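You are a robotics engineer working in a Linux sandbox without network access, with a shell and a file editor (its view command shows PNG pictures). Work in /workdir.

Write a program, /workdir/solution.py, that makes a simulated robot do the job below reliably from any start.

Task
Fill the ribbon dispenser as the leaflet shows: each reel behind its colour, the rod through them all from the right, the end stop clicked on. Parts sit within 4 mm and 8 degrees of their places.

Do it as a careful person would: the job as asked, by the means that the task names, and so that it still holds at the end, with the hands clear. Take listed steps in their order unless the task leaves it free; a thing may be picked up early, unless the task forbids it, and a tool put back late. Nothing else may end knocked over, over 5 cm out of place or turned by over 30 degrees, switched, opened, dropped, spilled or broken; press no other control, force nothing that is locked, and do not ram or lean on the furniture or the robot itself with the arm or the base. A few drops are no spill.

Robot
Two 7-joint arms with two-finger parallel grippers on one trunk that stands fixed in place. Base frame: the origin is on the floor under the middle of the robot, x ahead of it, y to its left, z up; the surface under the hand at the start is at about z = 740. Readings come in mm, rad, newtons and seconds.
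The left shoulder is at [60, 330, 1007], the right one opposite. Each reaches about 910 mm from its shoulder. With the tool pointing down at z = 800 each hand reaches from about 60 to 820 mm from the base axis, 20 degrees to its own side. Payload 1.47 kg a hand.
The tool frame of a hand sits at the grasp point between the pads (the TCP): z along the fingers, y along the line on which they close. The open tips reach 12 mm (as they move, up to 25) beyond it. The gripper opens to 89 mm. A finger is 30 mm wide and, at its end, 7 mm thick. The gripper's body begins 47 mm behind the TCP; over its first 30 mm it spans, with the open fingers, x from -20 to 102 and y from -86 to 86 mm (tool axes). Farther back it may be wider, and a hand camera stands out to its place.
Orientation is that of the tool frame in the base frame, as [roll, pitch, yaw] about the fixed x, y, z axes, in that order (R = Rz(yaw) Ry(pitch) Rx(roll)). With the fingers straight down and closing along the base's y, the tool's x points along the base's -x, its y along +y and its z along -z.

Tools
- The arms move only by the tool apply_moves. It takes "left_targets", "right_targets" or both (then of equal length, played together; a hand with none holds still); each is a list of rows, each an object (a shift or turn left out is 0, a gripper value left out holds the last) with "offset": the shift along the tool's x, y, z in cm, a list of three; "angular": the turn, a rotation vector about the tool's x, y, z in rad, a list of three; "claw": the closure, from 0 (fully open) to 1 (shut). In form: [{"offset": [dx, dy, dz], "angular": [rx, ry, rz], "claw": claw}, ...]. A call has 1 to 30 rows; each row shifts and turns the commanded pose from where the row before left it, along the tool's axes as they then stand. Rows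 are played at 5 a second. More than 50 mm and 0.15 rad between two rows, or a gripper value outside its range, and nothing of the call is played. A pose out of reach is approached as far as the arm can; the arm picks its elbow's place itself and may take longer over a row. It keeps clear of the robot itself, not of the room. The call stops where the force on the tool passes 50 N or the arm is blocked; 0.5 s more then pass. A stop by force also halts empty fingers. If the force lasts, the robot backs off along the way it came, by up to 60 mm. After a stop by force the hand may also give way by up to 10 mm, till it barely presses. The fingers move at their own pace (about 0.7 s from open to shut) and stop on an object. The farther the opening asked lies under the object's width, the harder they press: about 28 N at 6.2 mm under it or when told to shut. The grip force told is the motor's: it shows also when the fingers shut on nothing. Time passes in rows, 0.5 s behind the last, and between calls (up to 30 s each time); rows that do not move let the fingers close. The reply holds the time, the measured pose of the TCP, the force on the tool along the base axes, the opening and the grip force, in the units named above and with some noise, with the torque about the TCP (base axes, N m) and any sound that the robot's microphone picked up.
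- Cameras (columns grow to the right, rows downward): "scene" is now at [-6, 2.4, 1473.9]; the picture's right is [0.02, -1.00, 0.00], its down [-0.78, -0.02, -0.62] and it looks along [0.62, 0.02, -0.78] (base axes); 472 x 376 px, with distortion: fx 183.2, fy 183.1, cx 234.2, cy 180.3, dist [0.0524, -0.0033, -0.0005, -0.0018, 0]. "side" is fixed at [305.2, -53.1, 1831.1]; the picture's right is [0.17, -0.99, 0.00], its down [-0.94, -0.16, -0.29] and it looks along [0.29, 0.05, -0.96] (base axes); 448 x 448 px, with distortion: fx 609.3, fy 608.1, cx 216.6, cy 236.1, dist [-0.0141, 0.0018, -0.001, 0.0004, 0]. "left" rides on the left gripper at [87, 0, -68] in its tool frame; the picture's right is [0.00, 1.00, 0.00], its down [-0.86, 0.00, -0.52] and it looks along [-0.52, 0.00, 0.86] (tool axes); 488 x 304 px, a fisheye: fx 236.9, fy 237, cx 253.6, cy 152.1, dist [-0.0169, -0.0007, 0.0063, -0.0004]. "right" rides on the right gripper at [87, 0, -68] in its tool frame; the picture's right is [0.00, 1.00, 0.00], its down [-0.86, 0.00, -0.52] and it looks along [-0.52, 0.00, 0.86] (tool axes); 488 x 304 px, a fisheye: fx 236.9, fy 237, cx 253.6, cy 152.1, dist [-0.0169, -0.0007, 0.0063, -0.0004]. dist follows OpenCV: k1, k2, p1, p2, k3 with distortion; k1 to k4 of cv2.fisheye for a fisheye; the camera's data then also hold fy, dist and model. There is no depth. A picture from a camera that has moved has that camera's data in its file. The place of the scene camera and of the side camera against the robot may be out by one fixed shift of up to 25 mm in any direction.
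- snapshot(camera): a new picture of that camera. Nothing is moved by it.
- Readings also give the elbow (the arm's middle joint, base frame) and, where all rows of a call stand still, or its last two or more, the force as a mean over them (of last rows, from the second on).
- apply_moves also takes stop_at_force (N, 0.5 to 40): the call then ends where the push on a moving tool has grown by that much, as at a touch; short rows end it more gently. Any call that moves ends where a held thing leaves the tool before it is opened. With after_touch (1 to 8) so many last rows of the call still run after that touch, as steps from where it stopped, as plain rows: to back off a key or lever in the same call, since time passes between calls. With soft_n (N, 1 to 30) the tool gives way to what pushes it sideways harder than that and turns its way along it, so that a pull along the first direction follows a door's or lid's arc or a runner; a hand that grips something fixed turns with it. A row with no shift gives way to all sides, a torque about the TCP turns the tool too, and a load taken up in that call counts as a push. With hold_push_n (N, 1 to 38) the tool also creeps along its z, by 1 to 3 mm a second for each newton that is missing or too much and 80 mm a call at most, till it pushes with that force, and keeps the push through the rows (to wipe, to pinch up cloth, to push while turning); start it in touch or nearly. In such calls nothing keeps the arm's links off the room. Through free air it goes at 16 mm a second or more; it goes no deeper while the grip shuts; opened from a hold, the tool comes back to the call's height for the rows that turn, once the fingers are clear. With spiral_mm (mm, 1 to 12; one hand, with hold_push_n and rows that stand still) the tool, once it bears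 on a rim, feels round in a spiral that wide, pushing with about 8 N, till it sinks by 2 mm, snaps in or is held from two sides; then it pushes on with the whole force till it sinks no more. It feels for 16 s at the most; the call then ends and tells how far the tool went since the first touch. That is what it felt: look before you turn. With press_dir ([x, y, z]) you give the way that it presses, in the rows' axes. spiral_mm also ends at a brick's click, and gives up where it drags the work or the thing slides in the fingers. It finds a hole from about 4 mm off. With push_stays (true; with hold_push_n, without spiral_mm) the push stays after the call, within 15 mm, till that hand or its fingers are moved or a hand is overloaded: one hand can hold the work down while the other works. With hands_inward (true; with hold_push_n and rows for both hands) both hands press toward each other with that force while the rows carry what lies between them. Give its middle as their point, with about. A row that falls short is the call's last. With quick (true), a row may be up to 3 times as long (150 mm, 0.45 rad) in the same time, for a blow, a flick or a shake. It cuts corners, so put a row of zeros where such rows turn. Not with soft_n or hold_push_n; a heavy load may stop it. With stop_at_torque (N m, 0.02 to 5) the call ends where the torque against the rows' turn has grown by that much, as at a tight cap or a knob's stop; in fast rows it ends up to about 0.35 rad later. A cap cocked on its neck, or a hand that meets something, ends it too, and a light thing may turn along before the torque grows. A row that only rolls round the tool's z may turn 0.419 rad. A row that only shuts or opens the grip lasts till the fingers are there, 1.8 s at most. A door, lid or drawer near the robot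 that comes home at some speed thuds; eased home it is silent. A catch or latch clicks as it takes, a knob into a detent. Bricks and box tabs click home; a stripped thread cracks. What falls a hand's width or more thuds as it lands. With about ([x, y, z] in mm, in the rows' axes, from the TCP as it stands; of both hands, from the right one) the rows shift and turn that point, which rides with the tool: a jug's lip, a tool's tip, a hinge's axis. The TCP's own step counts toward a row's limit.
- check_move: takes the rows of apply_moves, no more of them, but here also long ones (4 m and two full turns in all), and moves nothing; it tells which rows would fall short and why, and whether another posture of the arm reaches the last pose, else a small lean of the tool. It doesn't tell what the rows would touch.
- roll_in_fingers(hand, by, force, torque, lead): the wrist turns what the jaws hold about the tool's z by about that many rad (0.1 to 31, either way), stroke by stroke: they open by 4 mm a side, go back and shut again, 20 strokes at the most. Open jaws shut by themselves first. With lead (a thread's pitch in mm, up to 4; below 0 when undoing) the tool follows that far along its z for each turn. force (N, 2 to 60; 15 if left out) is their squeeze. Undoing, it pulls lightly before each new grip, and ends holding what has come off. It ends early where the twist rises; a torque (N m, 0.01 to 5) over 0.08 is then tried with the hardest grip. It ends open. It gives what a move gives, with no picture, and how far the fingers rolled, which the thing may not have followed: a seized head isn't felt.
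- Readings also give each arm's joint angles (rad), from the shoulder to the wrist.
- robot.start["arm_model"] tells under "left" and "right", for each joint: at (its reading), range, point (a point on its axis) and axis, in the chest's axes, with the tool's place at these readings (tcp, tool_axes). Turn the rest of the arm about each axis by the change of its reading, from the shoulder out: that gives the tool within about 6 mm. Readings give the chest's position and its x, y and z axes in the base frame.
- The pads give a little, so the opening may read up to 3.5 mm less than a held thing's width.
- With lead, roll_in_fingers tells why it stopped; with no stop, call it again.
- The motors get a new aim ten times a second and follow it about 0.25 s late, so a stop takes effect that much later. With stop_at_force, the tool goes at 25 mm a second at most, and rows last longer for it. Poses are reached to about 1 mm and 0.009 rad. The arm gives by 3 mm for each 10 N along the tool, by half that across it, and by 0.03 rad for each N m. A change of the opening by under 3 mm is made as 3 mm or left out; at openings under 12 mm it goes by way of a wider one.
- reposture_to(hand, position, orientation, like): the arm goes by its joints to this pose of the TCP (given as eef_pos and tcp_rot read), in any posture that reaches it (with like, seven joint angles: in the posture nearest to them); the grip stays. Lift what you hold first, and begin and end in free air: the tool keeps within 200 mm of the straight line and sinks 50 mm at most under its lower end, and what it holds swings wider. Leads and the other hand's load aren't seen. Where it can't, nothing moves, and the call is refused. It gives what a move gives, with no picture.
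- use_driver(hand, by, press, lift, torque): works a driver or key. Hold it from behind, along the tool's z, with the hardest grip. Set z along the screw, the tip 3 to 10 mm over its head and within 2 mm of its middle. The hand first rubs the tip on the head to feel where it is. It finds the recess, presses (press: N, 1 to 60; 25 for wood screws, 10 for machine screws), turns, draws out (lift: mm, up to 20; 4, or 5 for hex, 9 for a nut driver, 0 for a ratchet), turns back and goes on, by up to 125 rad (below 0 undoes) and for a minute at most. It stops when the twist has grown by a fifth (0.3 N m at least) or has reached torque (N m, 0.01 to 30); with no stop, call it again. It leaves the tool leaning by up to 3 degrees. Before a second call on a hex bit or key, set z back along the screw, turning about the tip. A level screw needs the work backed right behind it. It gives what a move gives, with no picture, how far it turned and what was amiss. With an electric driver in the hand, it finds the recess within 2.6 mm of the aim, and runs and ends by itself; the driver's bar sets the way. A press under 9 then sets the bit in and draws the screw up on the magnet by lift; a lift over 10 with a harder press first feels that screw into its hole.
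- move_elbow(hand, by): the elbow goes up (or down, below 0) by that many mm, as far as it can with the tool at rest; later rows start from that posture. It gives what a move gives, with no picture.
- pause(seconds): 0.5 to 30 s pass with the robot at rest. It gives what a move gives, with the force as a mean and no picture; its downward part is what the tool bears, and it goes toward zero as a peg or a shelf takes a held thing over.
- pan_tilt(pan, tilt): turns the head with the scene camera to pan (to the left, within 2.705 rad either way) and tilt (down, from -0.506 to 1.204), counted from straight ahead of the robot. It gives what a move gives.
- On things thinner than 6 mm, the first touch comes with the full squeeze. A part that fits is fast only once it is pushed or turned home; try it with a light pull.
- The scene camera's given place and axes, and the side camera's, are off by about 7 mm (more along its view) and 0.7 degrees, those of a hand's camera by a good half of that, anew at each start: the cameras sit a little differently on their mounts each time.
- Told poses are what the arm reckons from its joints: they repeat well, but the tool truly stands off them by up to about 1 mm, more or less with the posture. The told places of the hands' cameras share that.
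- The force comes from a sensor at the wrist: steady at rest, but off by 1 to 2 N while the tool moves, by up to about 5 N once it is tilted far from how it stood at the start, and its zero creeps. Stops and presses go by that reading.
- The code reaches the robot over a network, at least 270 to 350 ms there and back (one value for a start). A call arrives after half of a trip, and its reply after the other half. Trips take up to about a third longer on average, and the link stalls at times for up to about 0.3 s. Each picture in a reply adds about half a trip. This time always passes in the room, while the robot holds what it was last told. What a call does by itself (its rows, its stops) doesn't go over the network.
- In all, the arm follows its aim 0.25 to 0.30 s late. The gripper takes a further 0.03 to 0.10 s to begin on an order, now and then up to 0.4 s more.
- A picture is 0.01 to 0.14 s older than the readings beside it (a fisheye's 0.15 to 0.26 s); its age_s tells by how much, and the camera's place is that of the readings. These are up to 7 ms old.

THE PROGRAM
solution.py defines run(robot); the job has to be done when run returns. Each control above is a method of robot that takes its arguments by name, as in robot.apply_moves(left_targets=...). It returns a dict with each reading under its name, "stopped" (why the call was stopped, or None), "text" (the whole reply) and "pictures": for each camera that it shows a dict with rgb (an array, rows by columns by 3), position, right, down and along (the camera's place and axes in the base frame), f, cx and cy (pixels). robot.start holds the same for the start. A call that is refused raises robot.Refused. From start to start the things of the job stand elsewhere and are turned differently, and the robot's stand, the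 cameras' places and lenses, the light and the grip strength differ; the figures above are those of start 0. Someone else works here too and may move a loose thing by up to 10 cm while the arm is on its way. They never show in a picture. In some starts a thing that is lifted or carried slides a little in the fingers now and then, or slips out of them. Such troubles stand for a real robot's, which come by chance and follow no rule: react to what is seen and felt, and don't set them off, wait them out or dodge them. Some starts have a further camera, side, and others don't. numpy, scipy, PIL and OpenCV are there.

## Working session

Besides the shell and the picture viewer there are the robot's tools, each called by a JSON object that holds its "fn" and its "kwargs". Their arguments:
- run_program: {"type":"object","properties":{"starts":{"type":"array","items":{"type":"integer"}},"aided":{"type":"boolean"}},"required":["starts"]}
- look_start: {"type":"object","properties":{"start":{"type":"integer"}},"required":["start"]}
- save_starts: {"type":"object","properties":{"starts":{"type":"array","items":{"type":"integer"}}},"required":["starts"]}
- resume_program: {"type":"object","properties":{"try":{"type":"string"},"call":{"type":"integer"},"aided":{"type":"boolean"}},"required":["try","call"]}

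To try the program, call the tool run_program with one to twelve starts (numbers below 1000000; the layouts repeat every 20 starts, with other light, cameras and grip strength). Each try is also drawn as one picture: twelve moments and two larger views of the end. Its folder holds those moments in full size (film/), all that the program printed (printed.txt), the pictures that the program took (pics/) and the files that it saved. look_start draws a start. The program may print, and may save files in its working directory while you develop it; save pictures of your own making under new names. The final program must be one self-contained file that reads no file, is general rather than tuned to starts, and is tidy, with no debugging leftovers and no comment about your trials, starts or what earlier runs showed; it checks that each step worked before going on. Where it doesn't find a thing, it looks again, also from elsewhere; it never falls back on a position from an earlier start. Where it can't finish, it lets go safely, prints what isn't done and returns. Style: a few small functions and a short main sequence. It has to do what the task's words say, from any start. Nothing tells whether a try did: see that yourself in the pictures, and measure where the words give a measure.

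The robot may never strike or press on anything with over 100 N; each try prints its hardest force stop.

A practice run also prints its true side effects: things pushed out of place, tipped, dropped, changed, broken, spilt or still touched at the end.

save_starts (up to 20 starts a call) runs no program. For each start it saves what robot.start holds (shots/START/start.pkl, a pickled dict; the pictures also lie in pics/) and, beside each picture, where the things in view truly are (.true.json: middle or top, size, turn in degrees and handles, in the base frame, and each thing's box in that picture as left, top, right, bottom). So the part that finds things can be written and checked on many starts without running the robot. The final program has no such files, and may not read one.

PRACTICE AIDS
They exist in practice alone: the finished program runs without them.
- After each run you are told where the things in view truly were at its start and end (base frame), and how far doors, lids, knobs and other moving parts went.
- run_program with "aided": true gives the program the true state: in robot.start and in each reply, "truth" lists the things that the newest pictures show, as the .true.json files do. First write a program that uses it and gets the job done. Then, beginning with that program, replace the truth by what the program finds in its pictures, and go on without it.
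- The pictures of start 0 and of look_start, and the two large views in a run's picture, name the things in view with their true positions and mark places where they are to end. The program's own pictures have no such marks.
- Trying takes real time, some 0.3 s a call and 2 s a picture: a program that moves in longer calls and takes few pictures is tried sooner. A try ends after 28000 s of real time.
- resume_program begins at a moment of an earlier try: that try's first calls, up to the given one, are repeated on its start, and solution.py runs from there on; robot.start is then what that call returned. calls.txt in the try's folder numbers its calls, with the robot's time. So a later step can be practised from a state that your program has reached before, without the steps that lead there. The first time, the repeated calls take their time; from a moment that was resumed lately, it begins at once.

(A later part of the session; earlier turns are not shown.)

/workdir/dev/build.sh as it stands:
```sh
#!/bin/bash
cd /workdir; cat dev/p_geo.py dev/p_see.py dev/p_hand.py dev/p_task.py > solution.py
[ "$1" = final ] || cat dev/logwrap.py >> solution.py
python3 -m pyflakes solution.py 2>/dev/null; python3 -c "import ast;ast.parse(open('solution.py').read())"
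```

```bash
cd /workdir && wc -l dev/p_*.py && cat dev/p_task.py
```

```text
   62 dev/p_geo.py
  137 dev/p_hand.py
  298 dev/p_see.py
  438 dev/p_task.py
  935 total


# ---------------------------------------------------------------- the job

AXLE = shift(0, 8, 60)
CHEEK = 88.5
ROD_HOME = AXLE @ shift(CHEEK + 11) @ turn('z', 180)
ROD_TIP = np.array([201, 0, 0])
STOP_HOME = AXLE @ shift(-CHEEK - 11.5, 0, -1)
AIMS = [(0, 1), (0, 1), (0, 3), (2, 1), (-2, 1), (0, -1)]  # offsets, aside and up, for setting one part on another
SIGHTS = [(-30, 0, 0, 105), (90, 0, 0, 135), (0, 30, 0, 165), (0, 0, 30, 115), (0, -90, 0, 125), (0, -170, 0, 115)]
FOOTPRINT = np.mgrid[-88:89:16, -52:53:13, :1].reshape(3, -1).T


class Failed(Exception):
    """A step did not work; it may be tried again."""


def need(condition, what):
    if not condition:
        raise Failed(what)


def within(pose, half_x, half_y, points=GRID):
    return (abs(apply(inv(pose), points)[..., :2]) < [half_x, half_y]).all(-1)


def slot_of(reel):
    return shift((REELS.index(reel) - 2.5) * PITCH, 8, 58)


def standing(pose):
    return shift(z=TABLE - pose[2, 3]) @ pose


def like(pose, other):
    """The pose or its reverse, whichever is nearer to the other."""
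    return min(pose, pose @ turn('z', 180), key=lambda each: gap(each, other)[1])


def close_to(a, b, distance, angle):
    return np.less(gap(a, b), (distance, angle)).all()


class Job:
    def __init__(self, robot):
        self.robot = robot
        self.left, self.right = self.hands = Hand(robot, 'left'), Hand(robot, 'right')
        self.views = []
        self.stop_lie = turn('z', -90)
        self.covered = self.barred = self.dispenser = self.parked = None
        self.empty = True

    def attempt(self, step, *arguments):
        """Runs a step; if it fails, frees the hands, forgets what was seen, and runs it again."""
        for _ in range(5):
            try:
                self.park()
                step(*arguments)
                return True
            except (Failed, ValueError, self.robot.Refused) as trouble:
                print(f'Trouble: {trouble}.')
                self.clear_hands()
                self.views = []
        return False

    def clear_hands(self):
        for hand in sorted(self.hands, key=lambda hand: hand.source is not None):
            hand.put_back()
            hand.retire()

    # -- finding and taking things

    def survey(self, x):
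        self.clear_hands()
        self.views = []
        for hand in self.hands:
            for y in (340, 180, 20):
                hand.travel(hand.lookout(x, y))
                self.views.append(hand.look())
            hand.retire()
        self.covered = covered_cells(self.views)
        self.barred = barred_cells(self.covered)
        pose = self.spot(DISPENSER, self.views)
        self.dispenser = self.dispenser if pose is None else standing(pose)

    def spot(self, thing, views):
        trough = thing is STOP and within(self.dispenser, 95, 56)
        return best_fix(thing, views, self.barred | trough)

    def find(self, thing):
        """Where the thing lies by the last survey, or else by a new one from another place."""
        pose = self.spot(thing, self.views) if self.views else None
        for x in (500, 430, 560):
            if pose is None:
                self.survey(x)
                pose = self.spot(thing, self.views)
        need(pose is not None, f'the {thing.name} is not to be seen')
        return pose

    def recheck(self, thing, view, pose):
        """Where the thing is in a new picture: at about the same place, or else anywhere in it."""
        fix = fit(thing, [view], view.match(thing, pose, 16)[1], thing.slack)
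        elsewhere = self.spot(thing, [view]) if fix.merit < 0.6 else None
        need(elsewhere is not None or fix.merit > thing.least, f'the {thing.name} is no longer where it was')
        pose = like(fix.pose if elsewhere is None else elsewhere, pose)
        return standing(pose) if thing is DISPENSER else pose

    def track_dispenser(self, view):
        """Follows small shifts of the dispenser; tells whether it was seen."""
        fix = fit(DISPENSER, [view], self.dispenser, (3, 3, 0, 0, 0, 1))
        if fix.count > 26:
            self.dispenser = fix.pose
        return fix.count > 4

    def inspect(self, hand):
        """Looks at the whole dispenser from above."""
        hand.travel(hand.facing(self.dispenser @ shift(-30 * hand.side, 0, 190)) @ DOWN, step=30)
        view = hand.look()
        self.dispenser = self.recheck(DISPENSER, view, self.dispenser)
        self.track_dispenser(view)
        return view

    def shows(self, view, thing, home):
        """Whether the picture shows the thing at its place in the dispenser."""
        fix = fit(thing, [view], self.dispenser @ home, (2, 2, 0, 0, 0, 2))
        return fix.count > (25 if thing is STOP else 12) and close_to(fix.pose, self.dispenser @ home, 4, 8)

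    def reach_for(self, hand, thing, pose, hold):
        """Brings the open fingers round the thing, looking again and again on the way; gives its pose."""
        width = FULL_WIDTH if thing is DISPENSER else thing.size + 22
        for _ in range(4):
            for height, leeway in ((110, 15), (40, 6), (0, 4)):
                goal = pose @ hold
                if height > 100:
                    need(hand.travel(shift(z=height) @ goal, width=width), f'the {thing.name} is out of reach')
                else:
                    hand.settle(shift(z=36) @ goal)
                arrived = height > 0 or hand.feel(goal, 5, step=8) < 3
                before, pose = pose, self.recheck(thing, hand.look(), pose)
                if not arrived or gap(before, pose)[0] > leeway:
                    break
            else:
                return pose
        raise Failed(f'the fingers do not get round the {thing.name}')

    def pick_up(self, hand, thing, pose):
        """Grips and lifts the thing that lies between the fingers; gives its pose in the hand."""
        hand.grip(0)
        held, hand.source = inv(hand.pose) @ pose, hand.aim
        self.check_grip(hand, thing)
        hand.rise(CRUISE - hand.aim[2, 3])
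        self.check_grip(hand, thing)
        return held

    def check_grip(self, hand, thing):
        need(abs(hand.width - thing.size) < 4, f'the {thing.name} is not in the fingers')

    def line_up(self, hand, thing, held, place):
        """Brings the held thing to a place by the dispenser, and looks till neither shifts; gives its pose in the hand."""
        hand.travel(shift(z=25) @ self.dispenser @ place @ inv(held), step=30)
        inspected = False
        for _ in range(6):
            self.check_grip(hand, thing)
            view = hand.look()
            guesses = hand.pose @ held, view.match(thing, hand.pose @ held, 30)[1]
            fix = best_fit(thing, [view], guesses, (5, 2, 5, 0, 2, 2), (8, 5, 3, 2))
            need(fix.merit > 0.5, f'the {thing.name} sits askew in the fingers')
            held = inv(hand.pose) @ fix.pose
            if not (self.track_dispenser(view) or inspected):
                self.inspect(hand)
                inspected = True
                hand.travel(shift(z=25) @ self.dispenser @ place @ inv(held), step=30)
            elif close_to(fix.pose, self.dispenser @ place, 1.3, 3):
                break
            else:
                hand.settle(self.dispenser @ place @ inv(held), step=15)
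        return held

    def back_up(self, hand, home, width=0):
        """Sets the fingertips against an outer face of the dispenser, on the axle and 11 mm from the given place."""
        goal = self.dispenser @ home @ shift(-14) @ turn('y', -4) @ shift(z=22) @ DOWN
        hand.travel(shift(z=34) @ goal @ shift(42), width=width)
        hand.feel(goal @ shift(42), 4, step=10)
        need(3 < hand.feel(goal, 2.5, step=2) < 18, 'the fingers do not meet the end of the dispenser')

    # -- the dispenser

    def parking_places(self, room, stop):
        """Places with room for the dispenser and the hands, its strip toward the robot; the handiest first."""
        places = []
        for x, y, yaw in np.mgrid[388:615:12, -104:125:12, -20:21:10].reshape(3, -1).T:
            pose = shift(x, y, TABLE) @ turn('z', yaw - 90)
            base = apply(pose, FOOTPRINT)
            spare = room[cell_of(base)].min()
            if spare > 0:
                hemmed = self.barred[cell_of(apply(pose, [(along, 66, 0) for along in range(-150, 330, 30)]))].any()
                crowded = stop is not None and within(like(stop, self.stop_lie) @ shift(-40), 72, 96, base).any()
                handy = ((x - 490) / 90) ** 2 + ((y - 10) / 80) ** 2 + (yaw / 15) ** 2 + gap(pose, self.dispenser)[0] / 150
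                places.append((handy + (max(0, 30 - spare) / 9) ** 2 + 20 * hemmed + 10 * crowded, pose))
        need(places, 'there is no room for the dispenser')
        places.sort(key=lambda pair: pair[0])
        return [pose for cost, pose in places if cost < places[0][0] + 2]

    def plan_carry(self, hand, room, goals):
        """The grip and the way to a parking place: low if the table is clear, else over the other things."""
        start = self.dispenser
        roomy = GRID[np.unravel_index(np.argmax(np.minimum(room, 115) - norm(GRID - start[:3, 3], axis=-1) / 20), room.shape)]
        for lift, goal in [(22, goal) for goal in goals[:40]] + [(78, goals[0])]:
            hold = min((shift(0, 8, 42.5) @ turn('z', flip) @ DOWN for flip in (0, 180)),
                       key=lambda hold: max(abs(hand.twist(pose @ hold) - 180) for pose in (start, goal)))
            for place in (goal[:3, 3], start[:3, 3], roomy):
                way = [pose @ hold for pose in (start, frame(place, start[:3, :3]), frame(place, goal[:3, :3]), goal)]
                poses = [pose for a, b in zip(way, way[1:]) for pose in hand.between(a, b, 12)]
                if lift > 70 or all(room[cell_of(apply(pose @ inv(hold), FOOTPRINT))].min() > 4 for pose in poses):
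                    return hold, [shift(z=lift) @ pose for pose in way], goal

    def park(self):
        """Stands the empty dispenser where both hands reach it, its strip toward the robot, unless it still stands there."""
        if not self.empty or (self.parked is not None and close_to(self.dispenser, self.parked, 30, 15)):
            return
        self.views = []
        self.dispenser = standing(self.find(DISPENSER))
        room = reach_to(thicker_than(self.covered & ~within(self.dispenser, 118, 68), 10))
        goals = self.parking_places(room, self.spot(STOP, self.views))
        if not any(close_to(goal, self.dispenser, 12, 7) for goal in goals):
            self.carry(room, goals)
        self.parked = self.dispenser

    def carry(self, room, goals):
        hand = self.left if self.dispenser[1, 3] > 0 else self.right
        hold, way, goal = self.plan_carry(hand, room, goals)
        pose = self.reach_for(hand, DISPENSER, self.dispenser, hold)
        need(close_to(pose, self.dispenser, 30, 5), 'the dispenser has been moved')
        hand.grip(0)
        if 45 < hand.width < 62 and hand.move(shift(z=way[0][2, 3] - hand.aim[2, 3]) @ hand.aim, *way[1:], step=15):
            self.dispenser = goal
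        if hand.width > 45:
            hand.move(shift(z=TABLE + 42.5 - hand.aim[2, 3]) @ hand.aim, step=8)
        hand.grip(FULL_WIDTH)
        hand.rise(110)
        self.dispenser = self.recheck(DISPENSER, hand.look(), self.dispenser)
        hand.retire()
        need(close_to(self.dispenser, goal, 20, 10), 'the dispenser did not arrive')

    def calibrate(self, hand):
        """Finds how a camera sits on its hand by looking at the colour strip from several sides."""
        self.clear_hands()
        self.inspect(hand)
        strip, views = hand.facing(self.dispenser @ shift(0, -36, 19)), []
        for along, yaw, roll, distance in SIGHTS:
            slant = turn('z', yaw * hand.side) @ turn('x', roll * hand.side)
            hand.move(strip @ shift(along) @ slant @ shift(z=distance) @ DOWN)
            views.append(hand.look())
        pose, error = fit_mount(views, self.dispenser)
        if error > 2.5:
            hand.mount = np.eye(4)
            raise Failed(f'the {hand.name} camera does not see the strip steadily')
        self.dispenser = pose

    # -- the reels

    def load(self, hand, reel):
        """Stands a reel in the slot behind its colour, with the fingers set away from the cheek or the last reel."""
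        pose = hand.facing(self.find(reel))
        lean = turn('x', np.clip((norm(hand.from_shoulder(pose)) - 620) / 6, 0, 15) * hand.side)
        inward = (5, 3, 3, 0, 3, 5)[REELS.index(reel)]
        held = self.pick_up(hand, reel, self.reach_for(hand, reel, pose, lean @ shift(inward, 0, 14) @ DOWN) @ lean)
        slot = slot_of(reel) @ turn('z', 90 - 90 * hand.side)
        for _ in range(3):
            held = self.line_up(hand, reel, held, shift(z=58) @ slot)
            # Fingers that stop on a neighbour must open there: shut, they would lift it out.
            if hand.feel(shift(z=-1) @ self.dispenser @ slot @ inv(held), 4) < 25:
                hand.let_go(11)
                self.empty = False
                return
            self.inspect(hand)
        raise Failed(f'the {reel.name} does not go into its slot')

    def fill(self, hand, reels):
        """Loads reels till each of them is seen standing in its slot."""
        (self.right if hand is self.left else self.left).retire()
        for _ in range(len(reels) + 2):
            view = self.inspect(hand)
            missing = [reel for reel in reels if not self.shows(view, reel, slot_of(reel))]
            if not missing:
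                return
            self.load(hand, missing[0])
        raise Failed('the reels do not stay in their slots')

    # -- the rod

    def sight_rod(self, held):
        """Measures the held rod and the dispenser from above and from the front with the left camera."""
        self.check_grip(self.right, ROD)
        views = []
        for roll in (0, 38):
            self.left.travel(self.dispenser @ shift(95, 0, 60) @ turn('x', roll) @ DOWN @ shift(z=-125))
            views.append(self.left.look())
        self.dispenser = self.recheck(DISPENSER, views[0], self.dispenser)
        need(all([anchor(view, self.dispenser) for view in views]), 'the strip is hidden')
        guesses = [self.right.pose @ held @ turn('y', droop) for droop in (0, 4, -4, 8, 12)]
        fix = best_fit(ROD, views, guesses, (3, 2, 4, 0, 3, 2), (14, 7, 3, 2))
        need(fix.merit > 0.45, 'the rod sits askew in the fingers')
        seen = inv(self.right.pose) @ fix.pose
        held = shift(seen[0, 3], 0, seen[2, 3]) @ turn('y', np.degrees(np.arctan2(-seen[2, 0], seen[0, 0])))
        # The pads centre the rod, so where it seems to lie aside, the camera errs, and as much about the dispenser.
        rod = self.right.pose @ held
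        error = shift(*apply(rod, ROD_TIP)) @ turn('z', heading(rod) - heading(fix.pose)) @ shift(*-apply(fix.pose, ROD_TIP))
        self.dispenser = error @ self.dispenser
        return held

    def steer_rod(self, held, aside, up):
        """Holds the rod on its line, or this far off it, with the tip just outside the first cheek."""
        hand, rod = self.right, self.dispenser @ ROD_HOME @ shift(-198, aside, up)
        hand.settle(rod @ inv(held), step=10)
        for _ in range(3):
            miss = (apply(inv(rod) @ hand.pose @ held, ROD_TIP) - ROD_TIP) * [0, 1, 1]
            if norm(miss) > 0.8:
                hand.move(shift(*rod[:3, :3] @ -miss) @ hand.aim)

    def push_rod(self, held, outside, force, step):
        """Slides the rod along the dispenser till it is this far from home; tells whether it got there."""
        way = apply(inv(self.dispenser @ ROD_HOME) @ self.right.pose, held[:3, 3])[0] + outside
        return self.right.feel(shift(*self.dispenser[:3, 0] * way) @ self.right.aim, force, step) < 4

    def pass_cheek(self, held):
        """Takes the rod through the second cheek, swivelling it in the first one till the tip finds the hole."""
        hand, pivot = self.right, self.dispenser @ AXLE @ shift(CHEEK - 6)
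        for up, aside in ((0, 0), (1.1, 0), (0, 1.1), (0, -1.1), (-1.1, 0)):
            swivel = pivot @ nudge([0, 0, 0, 0, up, aside]) @ inv(pivot)
            hand.move(swivel @ hand.aim)
            if self.push_rod(held, 3, 9, 2):
                return True
            self.push_rod(held, 30, 9, 3)
            hand.move(inv(swivel) @ hand.aim)
        return False

    def thread(self):
        """Pushes the rod through both cheeks and all reels from the right."""
        hand = self.right
        self.left.retire()
        held = self.pick_up(hand, ROD, self.reach_for(hand, ROD, self.find(ROD), shift(-6, 0, 17) @ DOWN))
        ready = self.dispenser @ ROD_HOME @ shift(-204) @ inv(held)
        hand.travel(shift(z=35) @ ready, step=20)
        hand.feel(ready, 3, step=8)
        for aside, up in AIMS:
            for _ in range(3):
                before, held = held, self.sight_rod(held)
                self.steer_rod(held, aside, up)
                if close_to(before, held, 5, 2):
                    break
            self.back_up(self.left, AXLE @ shift(11 - CHEEK), 26)
            through = self.push_rod(held, 176, 5, 2) and self.push_rod(held, 30, 9, 4) and self.pass_cheek(held)
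            self.left.back_off()
            if through:
                break
            self.push_rod(held, 202, 10, 5)
        need(through, 'the rod does not go through')
        self.check_grip(hand, ROD)
        hand.let_go()
        hand.back_off()

    # -- the end stop

    def slide_stop_on(self):
        """Sets the end stop loosely on the rod's tip, while the other hand keeps the rod from backing out."""
        hand = self.left
        hold = shift(-8, 0, 18.5) @ DOWN
        pose = self.reach_for(hand, STOP, like(self.find(STOP), self.stop_lie), hold)
        if hand.look().shows_bore(pose):
            pose = self.reach_for(hand, STOP, pose @ turn('z', 180), hold)
        held = self.pick_up(hand, STOP, pose)
        self.inspect(hand)
        self.back_up(self.right, ROD_HOME)
        self.right.move(self.right.aim @ shift(2))
        for aside, up in AIMS:
            self.inspect(hand)
            home = STOP_HOME @ shift(0, aside, up)
            held = self.line_up(hand, STOP, held, home @ shift(-22))
            if 2.5 < hand.feel(self.dispenser @ home @ shift(9) @ inv(held), 3, step=3) < 10.5:
                hand.let_go(14)
                hand.move(hand.aim @ shift(28), step=8)
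                return
            hand.move(self.dispenser @ home @ shift(-22) @ inv(held), step=5)
        self.stop_lie = pose @ turn('z', 180)
        raise Failed('the end stop does not go on the rod')

    def press(self, steps):
        """Shifts both hands by these steps, each along its own axes; tells whether something snapped."""
        rows = [[{'offset': (step[i] / 10).tolist()} for step in steps] + [STILL] * 3 for i in (0, 1)]
        reply = self.robot.apply_moves(left_targets=rows[0], right_targets=rows[1])
        for hand in self.hands:
            hand.read(reply)
            hand.aim = hand.pose
        return 'snap' in reply['text']

    def squeeze(self):
        """Presses the hands together till something snaps, then eases off; they yield to side loads, which jam the stop."""
        zeros = [hand.force for hand in self.hands]
        steps, snapped = [], False
        while not snapped and len(steps) < 22 and len(steps) - 4 < norm(self.left.force - zeros[0]) < 46:
            loads = np.array([(hand.force - zero) @ hand.pose[:3, :3] for hand, zero in zip(self.hands, zeros)])
            steps.append(loads * [0, 0.7, 0.7] - [2.2, 0, 0])
            snapped = self.press(steps[-1:])
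        return self.press(-np.array(steps[::-1])) or snapped

    def cap(self):
        """Puts the end stop on the rod's tip and presses it home against the other hand."""
        self.right.retire()
        if self.shows(self.inspect(self.left), STOP, STOP_HOME):
            self.back_up(self.right, ROD_HOME)
        else:
            self.slide_stop_on()
        self.back_up(self.left, STOP_HOME)
        snapped = self.squeeze()
        for hand in self.hands:
            hand.back_off()
        self.right.retire()
        need(snapped and self.shows(self.inspect(self.left), STOP, STOP_HOME), 'the end stop has not clicked on')


def run(robot):
    job = Job(robot)
    left, right = job.hands
    left.unfold()
    right.unfold()
    steps = [('calibrate the left camera', job.calibrate, left),
             ('calibrate the right camera', job.calibrate, right),
             ('load the left reels', job.fill, left, REELS[:3]),
             ('load the right reels', job.fill, right, REELS[:2:-1]),
             ('check the left reels', job.fill, left, REELS[:3]),
             ('thread the rod', job.thread),
             ('click the end stop on', job.cap)]
    while steps and job.attempt(*steps[0][1:]):
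        steps.pop(0)
    job.clear_hands()
    print('Not done: ' + ', '.join(step[0] for step in steps) + '.' if steps else 'The dispenser is filled.')
```

```bash
cd /workdir && dev/build.sh final && cp solution.py dev/sol_029_final.py && wc -l solution.py && cat dev/p_geo.py dev/p_see.py
```

```text
935 solution.py
"""Fills the ribbon dispenser: six reels behind their colours, the rod from the right, the end stop clicked on.

Things are found in the hand cameras' pictures by fitting their outlines. Poses are 4 x 4 matrices, in mm and degrees.
The dispenser's frame has x along the axle toward the purple end, y away from the colour strip, z up from the table.
"""
from collections import namedtuple
from contextlib import suppress

import cv2
import numpy as np
from numpy.linalg import inv, norm
from scipy import ndimage
from scipy.optimize import least_squares
from scipy.spatial.transform import Rotation, Slerp

TABLE = 740.0
COLOURS = ['red', 'pink', 'yellow', 'green', 'blue', 'purple']
PITCH = 26.0


# ---------------------------------------------------------------- poses

def frame(place=(0, 0, 0), axes=np.eye(3)):
    pose = np.eye(4)
    pose[:3, :3], pose[:3, 3] = axes, place
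    return pose


def shift(x=0.0, y=0.0, z=0.0):
    return frame((x, y, z))


def turn(axis, degrees):
    return frame(axes=Rotation.from_euler(axis, degrees, degrees=True).as_matrix())


def nudge(six):
    return frame(six[:3], Rotation.from_rotvec(np.radians(six[3:])).as_matrix())


def rotation(pose):
    return Rotation.from_matrix(pose[:3, :3])


def apply(pose, points):
    return np.asarray(points) @ pose[:3, :3].T + pose[:3, 3]


def heading(pose):
    return np.degrees(np.arctan2(pose[1, 0], pose[0, 0]))


def wrap(degrees):
    return (degrees + 180) % 360 - 180


def gap(a, b):
    """Distance and angle between two poses."""
    return norm(a[:3, 3] - b[:3, 3]), np.degrees(rotation(inv(a) @ b).magnitude())


DOWN = turn('y', 180)


# ---------------------------------------------------------------- shapes
# A thing's x axis runs along the rod. An outline lists the edges of its coloured parts as seen
# from an eye: each row holds a point, the edge's direction, the way out of the part, and the tint.

# hue, its spread, and the least saturation
TINTS = {'red': (-1, 11, 0.55), 'pink': (332, 18, 0.25), 'yellow': (49, 11, 0.5), 'green': (128, 32, 0.35),
         'blue': (226, 15, 0.35), 'purple': (276, 30, 0.35), 'brass': (45, 11, 0.42)}
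LAYER = {name: i for i, name in enumerate([*TINTS, 'black'])}
X, Y, Z = np.eye(3)
ANGLES = np.linspace(0, 2 * np.pi, 36, endpoint=False)[:, None]
RADIAL = np.cos(ANGLES) * Y + np.sin(ANGLES) * Z


def edge(points, along, out, tint):
    columns = np.broadcast_arrays(points, along, out)
    return np.column_stack([*columns, np.full(len(points), LAYER[tint])])


def ring(x, radius, out, tint):
    return edge(x * X + radius * RADIAL, np.cross(X, RADIAL), out, tint)


def flanks(xs, radius, eye, tint):
    """The two lines along which a cylinder turns away from the eye."""
    spread = np.arccos(min(1, radius / np.hypot(eye[1], eye[2])))
    angles = np.arctan2(eye[2], eye[1]) + np.array([-spread, spread])
    outs = np.outer(np.cos(angles), Y) + np.outer(np.sin(angles), Z)
    return [edge(np.outer(xs, X) + radius * out, X, out, tint) for out in outs]


def rims(profile, eye, tint):
    """The arcs that a convex turned part, given by (x, radius) corners, has in its silhouette."""
    corners = np.array([(profile[0][0], 0), *profile, (profile[-1][0], 0)], float)
    normals = np.diff(corners, axis=0)[:, ::-1] * [-1, 1]
    normals /= norm(normals, axis=1)[:, None]
    arcs = []
    for (x, radius), a, b in zip(profile, normals, normals[1:]):
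        first, second = (n[0] * (eye[0] - x) + n[1] * (RADIAL @ eye - radius) > 0 for n in (a, b))
        arcs.append(ring(x, radius, (a + b)[0] * X + (a + b)[1] * RADIAL, tint)[first != second])
    return arcs


def strip_outline(eye):
    steps = np.linspace(-6, 6, 4)
    return [edge([(i - 2.5) * PITCH, -36, 18.7] + out * [10, 9.5, 0] + np.outer(steps, along), along, out, tint)
            for i, tint in enumerate(COLOURS) for out, along in ((X, Y), (-X, -Y), (Y, -X), (-Y, X))]


def reel_outline(eye, tint):
    """The ribbon's band and, from close by only, the side face, whose colour is unsure in the shade."""
    parts = flanks([-4, 0, 4], 26.5, eye, tint)
    for end in (-1, 1):
        parts.append(ring(end * 8.5, 28, end * X, tint)[RADIAL @ eye > 28 + 0.3 * norm(eye)])
        if norm(eye) < 250 and end * eye[0] > 10 + 0.3 * norm(eye):
            parts += [ring(end * 10.1, 24.5, RADIAL, tint), ring(end * 10.1, 11, -RADIAL, tint)[::2]]
    return parts


def rod_outline(eye):
    return (rims([(-11, 11), (11, 11)], eye, 'brass') + flanks(np.linspace(-8, 8, 9), 11, eye, 'brass')
            + flanks(np.linspace(25, 192, 40), 4, eye, 'brass') + [rims([(196, 4), (201, 1.5)], eye, 'brass')[1][::3]])


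def stop_outline(eye):
    return rims([(-11, 9), (-9, 11), (11, 11)], eye, 'black') + flanks(np.linspace(-8, 10, 10), 11, eye, 'black')


# size: its width in the grip; height: of its middle over the table, at rest; mark: tint, place and radius of a patch
# that gives it away; yaws: the headings to try; slack: its play in a fit, per axis; least: the merit that a fit needs
Thing = namedtuple('Thing', 'name size outline height mark yaws slack least')
DISPENSER = Thing('dispenser', 56, strip_outline, 0, ('green', (13, -36, 18.7), 9), range(0, 360, 4), (8, 8, 3, 0, 0, 5), 0.4)
ROD = Thing('rod', 22, rod_outline, 28, ('brass', (0, 0, 0), 11), range(0, 360, 2), (8, 8, 0, 0, 0, 5), 0.38)
STOP = Thing('end stop', 22, stop_outline, 19, ('black', (0, 0, 0), 11), range(0, 360, 15), (8, 8, 0, 0, 0, 15), 0.6)
REELS = [Thing(tint + ' reel', 56, lambda eye, tint=tint: reel_outline(eye, tint), 35,
               (tint, (0, 0, 0), 22), range(0, 180, 10), (8, 8, 3, 0, 0, 10), 0.35) for tint in COLOURS]


# ---------------------------------------------------------------- pictures

def soft(x):
    return np.clip(0.5 + x, 0, 1)


def sample(image, pixels):
    pixels = pixels.astype(np.float32)
    return cv2.remap(image, pixels[..., 0], pixels[..., 1], cv2.INTER_LINEAR)


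class View:
    """One picture of a hand's fisheye camera, sorted into tints; open marks the pixels that the fingers do not hide."""

    def __init__(self, picture, hand):
        self.hand = hand
        axes = Rotation.from_matrix(np.column_stack([picture['right'], picture['down'], picture['along']]))
        self.told = frame(picture['position'], axes.as_matrix())
        self.focal, self.centre = np.array([picture['f'], picture['fy']]), np.array([picture['cx'], picture['cy']])
        self.lens = np.r_[picture['dist'][::-1], 1]
        rgb = cv2.GaussianBlur(picture['rgb'].astype(np.float32), (0, 0), 0.7)
        for greyness in (0.55, 0.8):
            rgb /= np.median(rgb[(rgb.min(2) > greyness * rgb.max(2)) & (rgb.max(2) > 0.5 * np.median(rgb))], axis=0)
        hue, self.saturation, self.value = cv2.split(cv2.cvtColor(rgb, cv2.COLOR_RGB2HSV))
        red, green, blue = cv2.split(rgb)
        self.shades = {'black': self.value, 'brass': (blue + 0.02) / (green + 0.02), None: rgb.min(2)}
        lit = soft((self.value - 0.08) / 0.04)
        tints = [soft((spread - abs(wrap(hue - middle))) / 4) * soft((self.saturation - least) / 0.1) * lit
                 for middle, spread, least in TINTS.values()]
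        black = (self.value < 0.4) & (red - blue < 0.02 + 0.33 * self.value) & (self.saturation < 0.45)
        black = ndimage.binary_opening(black, iterations=2)
        self.tints = np.array(tints + [ndimage.binary_dilation(black, iterations=3) & (self.value < 0.55)], np.float32)
        blobs = ndimage.label(black)[0]
        self.open = ~ndimage.binary_dilation(np.isin(blobs, blobs[-4][blobs[-4] > 0]), iterations=3)
        self.open[:3] = self.open[-20:] = self.open[:, :3] = self.open[:, -3:] = False

    @property
    def pose(self):
        return self.told @ self.hand.mount

    def project(self, points):
        seen = apply(inv(self.pose), points)
        off = np.hypot(seen[..., 0], seen[..., 1]) + 1e-9
        angle = np.arctan2(off, seen[..., 2])
        return seen[..., :2] * (angle * np.polyval(self.lens, angle ** 2) / off)[..., None] * self.focal + self.centre

    def on_plane(self, pixel, z):
        way = (pixel - self.centre) / self.focal
        bent = norm(way) + 1e-9
        angle = bent / np.polyval(self.lens, bent ** 2)
        ray = self.pose[:3, :3] @ np.r_[way * np.sin(angle) / bent, np.cos(angle)]
        return self.pose[:3, 3] + ray * (z - self.pose[2, 3]) / min(ray[2], -1e-3)

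    def at(self, image, pixels, *layer):
        u, v = np.moveaxis(np.rint(pixels).astype(int), -1, 0)
        return image[(*layer, v.clip(0, self.open.shape[0] - 1), u.clip(0, self.open.shape[1] - 1))]

    def expect(self, thing, pose):
        """Points of the thing's outline, their pixels, the outward normals there, and their tints."""
        rows = np.vstack(thing.outline(apply(inv(pose), self.pose[:3, 3])))
        points = rows[:, :3]
        pixels, ahead, beyond = self.project(apply(pose, [points, points + 0.1 * rows[:, 3:6], points + 0.1 * rows[:, 6:9]]))
        normals = (ahead - pixels)[:, ::-1] * [1, -1]
        normals *= (np.sign((normals * (beyond - pixels)).sum(1)) / (norm(normals, axis=1) + 1e-9))[:, None]
        return points, pixels, normals, rows[:, 9].astype(int)

    def edges(self, thing, pose, reach):
        """The edges found within reach of the expected ones, and how many of those are not hidden."""
        points, pixels, normals, tints = self.expect(thing, pose)
        steps = np.arange(-reach - 0.5, reach + 1, 0.5)
        line = pixels[:, None] + normals[:, None] * steps[:, None]
        shade = self.shades.get(thing.mark[0], self.shades[None])
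        inner, outer = (sample(shade, line + side * normals[:, None]) for side in (-0.75, 0.75))
        rise = outer - inner
        fits = np.maximum(*(self.at(self.tints, line - depth * normals[:, None], tints[:, None]) for depth in (1.5, 2.5)))
        crest = (rise >= np.roll(rise, 1, 1)) & (rise >= np.roll(rise, -1, 1)) & (rise > 0.015 + 0.05 * outer)
        merit = (crest * fits * np.sqrt(abs(rise)) * np.exp(-(steps / reach) ** 2))[:, 1:-1]
        each, best = np.arange(len(points)), merit.argmax(1) + 1
        before, top, after = (rise[each, best + k] for k in (-1, 0, 1))
        offset = steps[best] + 0.25 * (before - after) / np.minimum(before - 2 * top + after, -1e-6)
        found = crest[each, best] & (fits[each, best] > 0.5)
        shown = (self.at(self.open, pixels) | found).sum()
        return (points[found], (pixels + normals * offset[:, None])[found], normals[found]), shown

    def misfit(self, edges, pose):
        points, pixels, normals = edges
        return ((self.project(apply(pose, points)) - pixels) * normals).sum(1)

    def match(self, thing, pose, reach):
        """Slides the outline over the picture; gives the best score and the pose that goes with it."""
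        _, pixels, normals, tints = self.expect(thing, pose)
        slides = np.mgrid[-reach:reach + 1:2, -reach:reach + 1:2].reshape(2, -1).T
        inner, outer = (self.at(self.tints, pixels + side * normals + slides[:, None], tints) for side in (-2.5, 2.5))
        scores = (inner - outer).mean(1)
        place = self.on_plane(self.project(pose[:3, 3]) + slides[scores.argmax()], pose[2, 3])
        return scores.max(), frame(place, pose[:3, :3])

    def shows_bore(self, pose):
        """Whether the end of the stop that faces this camera is its open one."""
        rings = (self.project(apply(pose, radius * RADIAL - 11 * X)) for radius in (1.5, 7))
        middle, rim = (np.median(self.at(self.value, pixels)) for pixels in rings)
        return middle < 0.55 * rim

    def patches(self, tint, radius, z):
        """The pixels where a patch of this tint and size may lie at this height, the likeliest first."""
        size = 0.6 * radius * self.focal[0] / (self.pose[2, 3] - z)
        layer = self.tints[LAYER[tint]] * self.open
        peaks = cv2.GaussianBlur(layer, (0, 0), size) - cv2.GaussianBlur(layer, (0, 0), 3 * size)
        v, u = np.nonzero((peaks == ndimage.maximum_filter(peaks, int(3 * size))) & (peaks > 0.12))
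        return [np.array([u[i], v[i]]) for i in np.argsort(-peaks[v, u])]


Fix = namedtuple('Fix', 'pose merit count')


def fit(thing, views, pose, slack, reaches=(5, 3, 2)):
    """Moves the thing, by about slack on each of its six axes, till its outline lies on the edges seen."""
    def misfit(x):
        moved = pose @ nudge(x[:6] * slack)
        bleed = 0.8 * np.tanh(x[6])
        return np.concatenate([view.misfit(edges, moved) + bleed for view, (edges, _) in zip(views, seen)] + [x])

    x = np.zeros(7)
    for reach in reaches:
        seen = [view.edges(thing, pose @ nudge(x[:6] * slack), reach) for view in views]
        x = least_squares(misfit, x, loss='cauchy', f_scale=reach / 4, max_nfev=12).x
    count = (abs(misfit(x)[:-7]) < 0.8).sum()
    return Fix(pose @ nudge(x[:6] * slack), count / max(30, sum(shown for _, shown in seen)), count)


def best_fit(thing, views, guesses, slack, reaches):
    return max((fit(thing, views, guess, slack, reaches) for guess in guesses), key=lambda fix: fix.count)


def anchor(view, pose):
    """Corrects the camera's place in this view so that it shows the dispenser at the given pose."""
    fix = fit(DISPENSER, [view], view.match(DISPENSER, pose, 10)[1], (5, 5, 3, 0, 0, 1))
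    view.told = pose @ inv(fix.pose) @ view.told
    return fix.merit > 0.6


def fit_mount(views, pose):
    """Finds how the camera sits on its hand from several views of the colour strip.

    Gives the dispenser's pose, and how far the view that agrees least with it is off.
    """
    hand = views[0].hand
    rough = [fit(DISPENSER, [view], view.match(DISPENSER, pose, 20)[1], (8, 8, 8, 1, 1, 3)) for view in views]
    seen = [view.edges(DISPENSER, fix.pose, 1.5)[0] for view, fix in zip(views, rough)]

    def misfit(x):
        hand.mount = nudge(x[:6] * [2.5, 2.5, 2.5, 0.25, 0.25, 0.25])
        moved = pose @ shift(x[6], x[7]) @ turn('z', x[8])
        sways = x[10:].reshape(-1, 3)
        offs = [view.misfit(edges, shift(*sway) @ moved) + x[9] for view, edges, sway in zip(views, seen, sways)]
        return np.concatenate([1.5 * np.concatenate(offs), x[:6], 2 * x[10:]])

    x = least_squares(misfit, np.zeros(10 + 3 * len(views))).x
    misfit(x)
    error = abs(x[10:]).max() if min(fix.count for fix in rough) > 25 else np.inf
    return pose @ shift(x[6], x[7]) @ turn('z', x[8]), error


# ---------------------------------------------------------------- the table

CELL = 4
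GRID = np.stack(np.meshgrid(np.arange(100, 1000, CELL), np.arange(-700, 700, CELL), [TABLE], indexing='ij'), -1)[:, :, 0]


def cell_of(points):
    index = np.rint((np.asarray(points)[..., :2] - GRID[0, 0, :2]) / CELL).astype(int)
    return tuple(np.moveaxis(index.clip(0, np.array(GRID.shape[:2]) - 1), -1, 0))


def reach_to(mask):
    return ndimage.distance_transform_edt(~mask) * CELL


def thicker_than(mask, radius):
    return reach_to(reach_to(~mask) > radius) <= radius


def covered_cells(views):
    """The cells of the table that no view shows bare."""
    bare = np.zeros(GRID.shape[:2], bool)
    for view in views:
        slope = ndimage.gaussian_gradient_magnitude(np.log(view.value + 0.05), 1)
        plain = (slope < 0.022) & (view.saturation < 0.2) & (view.value > 0.4) & view.open
        blobs = ndimage.label(ndimage.binary_opening(plain, iterations=2))[0]
        table = blobs == np.bincount(blobs.ravel())[1:].argmax() + 1
        bare |= view.at(ndimage.binary_dilation(table), view.project(GRID))
    return ~bare


def search(thing, view, barred):
    """Every place in the picture where the thing may lie, outside the barred cells."""
    tint, mark, radius = thing.mark
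    z = TABLE + thing.height + mark[2]
    pixels = [pixel for pixel in view.patches(tint, radius, z) if not barred[cell_of(view.on_plane(pixel, TABLE))]]
    fixes = []
    for pixel in pixels[:4]:
        guesses = [shift(*view.on_plane(pixel, z)) @ turn('z', yaw) @ inv(shift(*mark)) for yaw in thing.yaws]
        score, pose = max((view.match(thing, guess, 8) for guess in guesses), key=lambda pair: pair[0])
        if score > 0.25:
            fixes.append(fit(thing, [view], pose, thing.slack))
    return fixes


def barred_cells(covered):
    """Where nothing of the job can lie: off the table, out of reach, or under something as big as the leaflet."""
    return (reach_to(thicker_than(covered, 85)) < 6) | (abs(GRID[..., 0] - 540) > 340) | (abs(GRID[..., 1]) > 620)


def best_fix(thing, views, barred):
    """The pose at which the thing shows best in these pictures, or None."""
    scored = [(fix.merit * view.match(thing, fix.pose, 0)[0], fix.pose)
              for view in views for fix in search(thing, view, barred)]
    score, pose = max(scored, key=lambda pair: pair[0], default=(0, None))
    return pose if score > thing.least else None
```

```bash
cd /workdir && cat dev/p_hand.py; grep -n "open(\|pickle\|import " solution.py; cat dev/meas.py
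```

```text
# ---------------------------------------------------------------- hands

FULL_WIDTH = 88.8
CRUISE = TABLE + 155
ELBOW_UP = [0.2, 0, -0.1, 1.9, 0.25, 1.2, 1.57]
STILL = {'offset': [0, 0, 0]}


class Hand:
    """One arm: its last readings, the pose it was last told (aim), and where it took what it holds (source)."""

    def __init__(self, robot, name):
        self.robot, self.name = robot, name
        self.side = 1 if name == 'left' else -1
        self.mount = np.eye(4)
        self.source = None
        self.read(robot.start)
        self.aim = self.pose

    def read(self, reply):
        axes = Rotation.from_euler('xyz', reply[self.name + '_tcp_rot']).as_matrix()
        self.pose = frame(reply[self.name + '_eef_pos'], axes)
        self.width = reply[self.name + '_width']
        self.force = np.array(reply[self.name + '_force'])

    def look(self):
        return View(self.robot.snapshot(camera=self.name)['pictures'][self.name], self)

    def from_shoulder(self, pose):
        return pose[:2, 3] - [60, 330 * self.side]

    def bearing(self, pose):
        x, y = self.from_shoulder(pose)
        return np.degrees(np.arctan2(y, x))

    def twist(self, pose):
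        """The wrist's turn, 0 to 360 degrees, counted from its stop where the camera faces the shoulder."""
        return (heading(pose @ DOWN) - self.bearing(pose)) % 360

    def facing(self, pose):
        """The pose or its reverse, whichever leaves the camera on this hand's side of a tool that points down on it."""
        return min(pose, pose @ turn('z', 180), key=lambda each: abs(self.twist(each @ DOWN) - 180 - 70 * self.side))

    def between(self, start, goal, step):
        """Poses along the straight way to the goal, turning so that the wrist does not meet its stop."""
        first, last = (self.twist(pose) + self.bearing(pose) for pose in (start, goal))
        tilts = [turn('z', -first) @ start, turn('z', -last) @ goal]
        angle = abs(last - first) + gap(*tilts)[1]
        count = int(max(gap(start, goal)[0] / step, angle / min(7.5, step / 4))) + 1
        tilt = Slerp([0, 1], Rotation.from_matrix([pose[:3, :3] for pose in tilts]))
        return [shift(*start[:3, 3] + t * (goal - start)[:3, 3]) @ turn('z', first + t * (last - first))
                @ frame(axes=tilt(t).as_matrix()) for t in np.linspace(0, 1, count + 1)[1:]]

    def rows(self, path, step):
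        poses = [self.aim]
        for goal in path:
            poses += self.between(poses[-1], goal, step)
        steps = [inv(a) @ b for a, b in zip(poses, poses[1:])]
        return [{'offset': (each[:3, 3] / 10).tolist(), 'angular': rotation(each).as_rotvec().tolist()} for each in steps]

    def play(self, rows, **options):
        """Plays the rows; tells whether they ran to their end."""
        reply = self.robot.apply_moves(**{self.name + '_targets': rows}, **options)
        self.read(reply)
        if reply['stopped'] or 'out of reach' in reply['text']:
            self.aim = self.pose
            return False
        return True

    def move(self, *path, step=40, width=None, **options):
        rows = self.rows(path, step) + [STILL] * 2
        if width is not None:
            rows[0]['claw'] = 1 - width / FULL_WIDTH
        self.aim = path[-1]
        return all(self.play(rows[i:i + 30], **options) for i in range(0, len(rows), 30))

    def settle(self, goal, **options):
        """Moves there, and corrects what the readings show to be left over."""
        for _ in range(3):
            if not self.move(goal, **options):
                return False
            if abs(self.pose - goal)[:3, 3].max() < 0.7 and gap(self.pose, goal)[1] < 0.45:
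                break
            self.aim = self.pose
        return True

    def travel(self, goal, **options):
        """Goes up, across above everything on the table, and down."""
        lifted = [shift(z=CRUISE - pose[2, 3]) @ pose for pose in (self.aim, goal) if pose[2, 3] < CRUISE - 5]
        return self.move(*lifted, goal, **options)

    def rise(self, by):
        return self.move(shift(z=by) @ self.aim, step=25)

    def back_off(self):
        """Leaves an end of the dispenser: a little toward the camera's side, then up."""
        self.move(self.aim @ shift(7), step=5)
        self.rise(85)

    def feel(self, goal, force, step=5):
        """Moves there slowly and stops at a touch; gives the way that is left."""
        self.move(goal, step=step, stop_at_force=force)
        return gap(self.pose, goal)[0]

    def let_go(self, clearance=18):
        self.grip(min(self.width + clearance, FULL_WIDTH))
        self.source = None

    def put_back(self):
        """Sets down what the fingers still hold, where they took it."""
        if self.source is not None and self.width > 8:
            self.travel(shift(z=30) @ self.source, step=25)
            self.feel(self.source, 3)
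            self.let_go()
        self.source = None

    def grip(self, width):
        self.play([{'claw': 1 - width / FULL_WIDTH}])

    def lookout(self, x=500, y=340):
        return shift(x, y * self.side, TABLE + 250) @ turn('z', -90 * self.side) @ turn('y', 15) @ DOWN

    def unfold(self):
        """Takes a posture from which the table is in reach, if the arm finds a way there."""
        pose = self.lookout()
        with suppress(self.robot.Refused):
            self.read(self.robot.reposture_to(hand=self.name, position=pose[:3, 3].tolist(), like=ELBOW_UP,
                                              orientation=rotation(pose).as_euler('xyz').tolist()))
        self.aim = self.pose

    def retire(self):
        if gap(self.aim, self.lookout())[0] > 5:
            self.travel(self.lookout())
        if self.width < FULL_WIDTH - 5:
            self.grip(FULL_WIDTH)
6:from collections import namedtuple
7:from contextlib import suppress
9:import cv2
10:import numpy as np
11:from numpy.linalg import inv, norm
12:from scipy import ndimage
13:from scipy.optimize import least_squares
14:from scipy.spatial.transform import Rotation, Slerp
import numpy as np,sys
# start: dispenser x y yaw; pink yellow red purple green blue rod stop (x y)
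want=np.array([[-39,8],[-13,8],[-65,8],[65,8],[13,8],[39,8],[4.5,8],[-99.5,8]])
for l in sys.stdin:
    a=list(map(float,l.split())); c=np.array(a[1:3]); t=np.radians(a[3]); R=np.array([[np.cos(t),-np.sin(t)],[np.sin(t),np.cos(t)]])
    p=(np.array(a[4:]).reshape(-1,2)-c)@R; d=np.linalg.norm(p-want,axis=1)
    print(int(a[0]),'worst reel %.1f rod %.1f stop %.1f; stop-to-rod %.1f'%(d[:6].max(),d[6],d[7],p[6,0]-p[7,0]))
```

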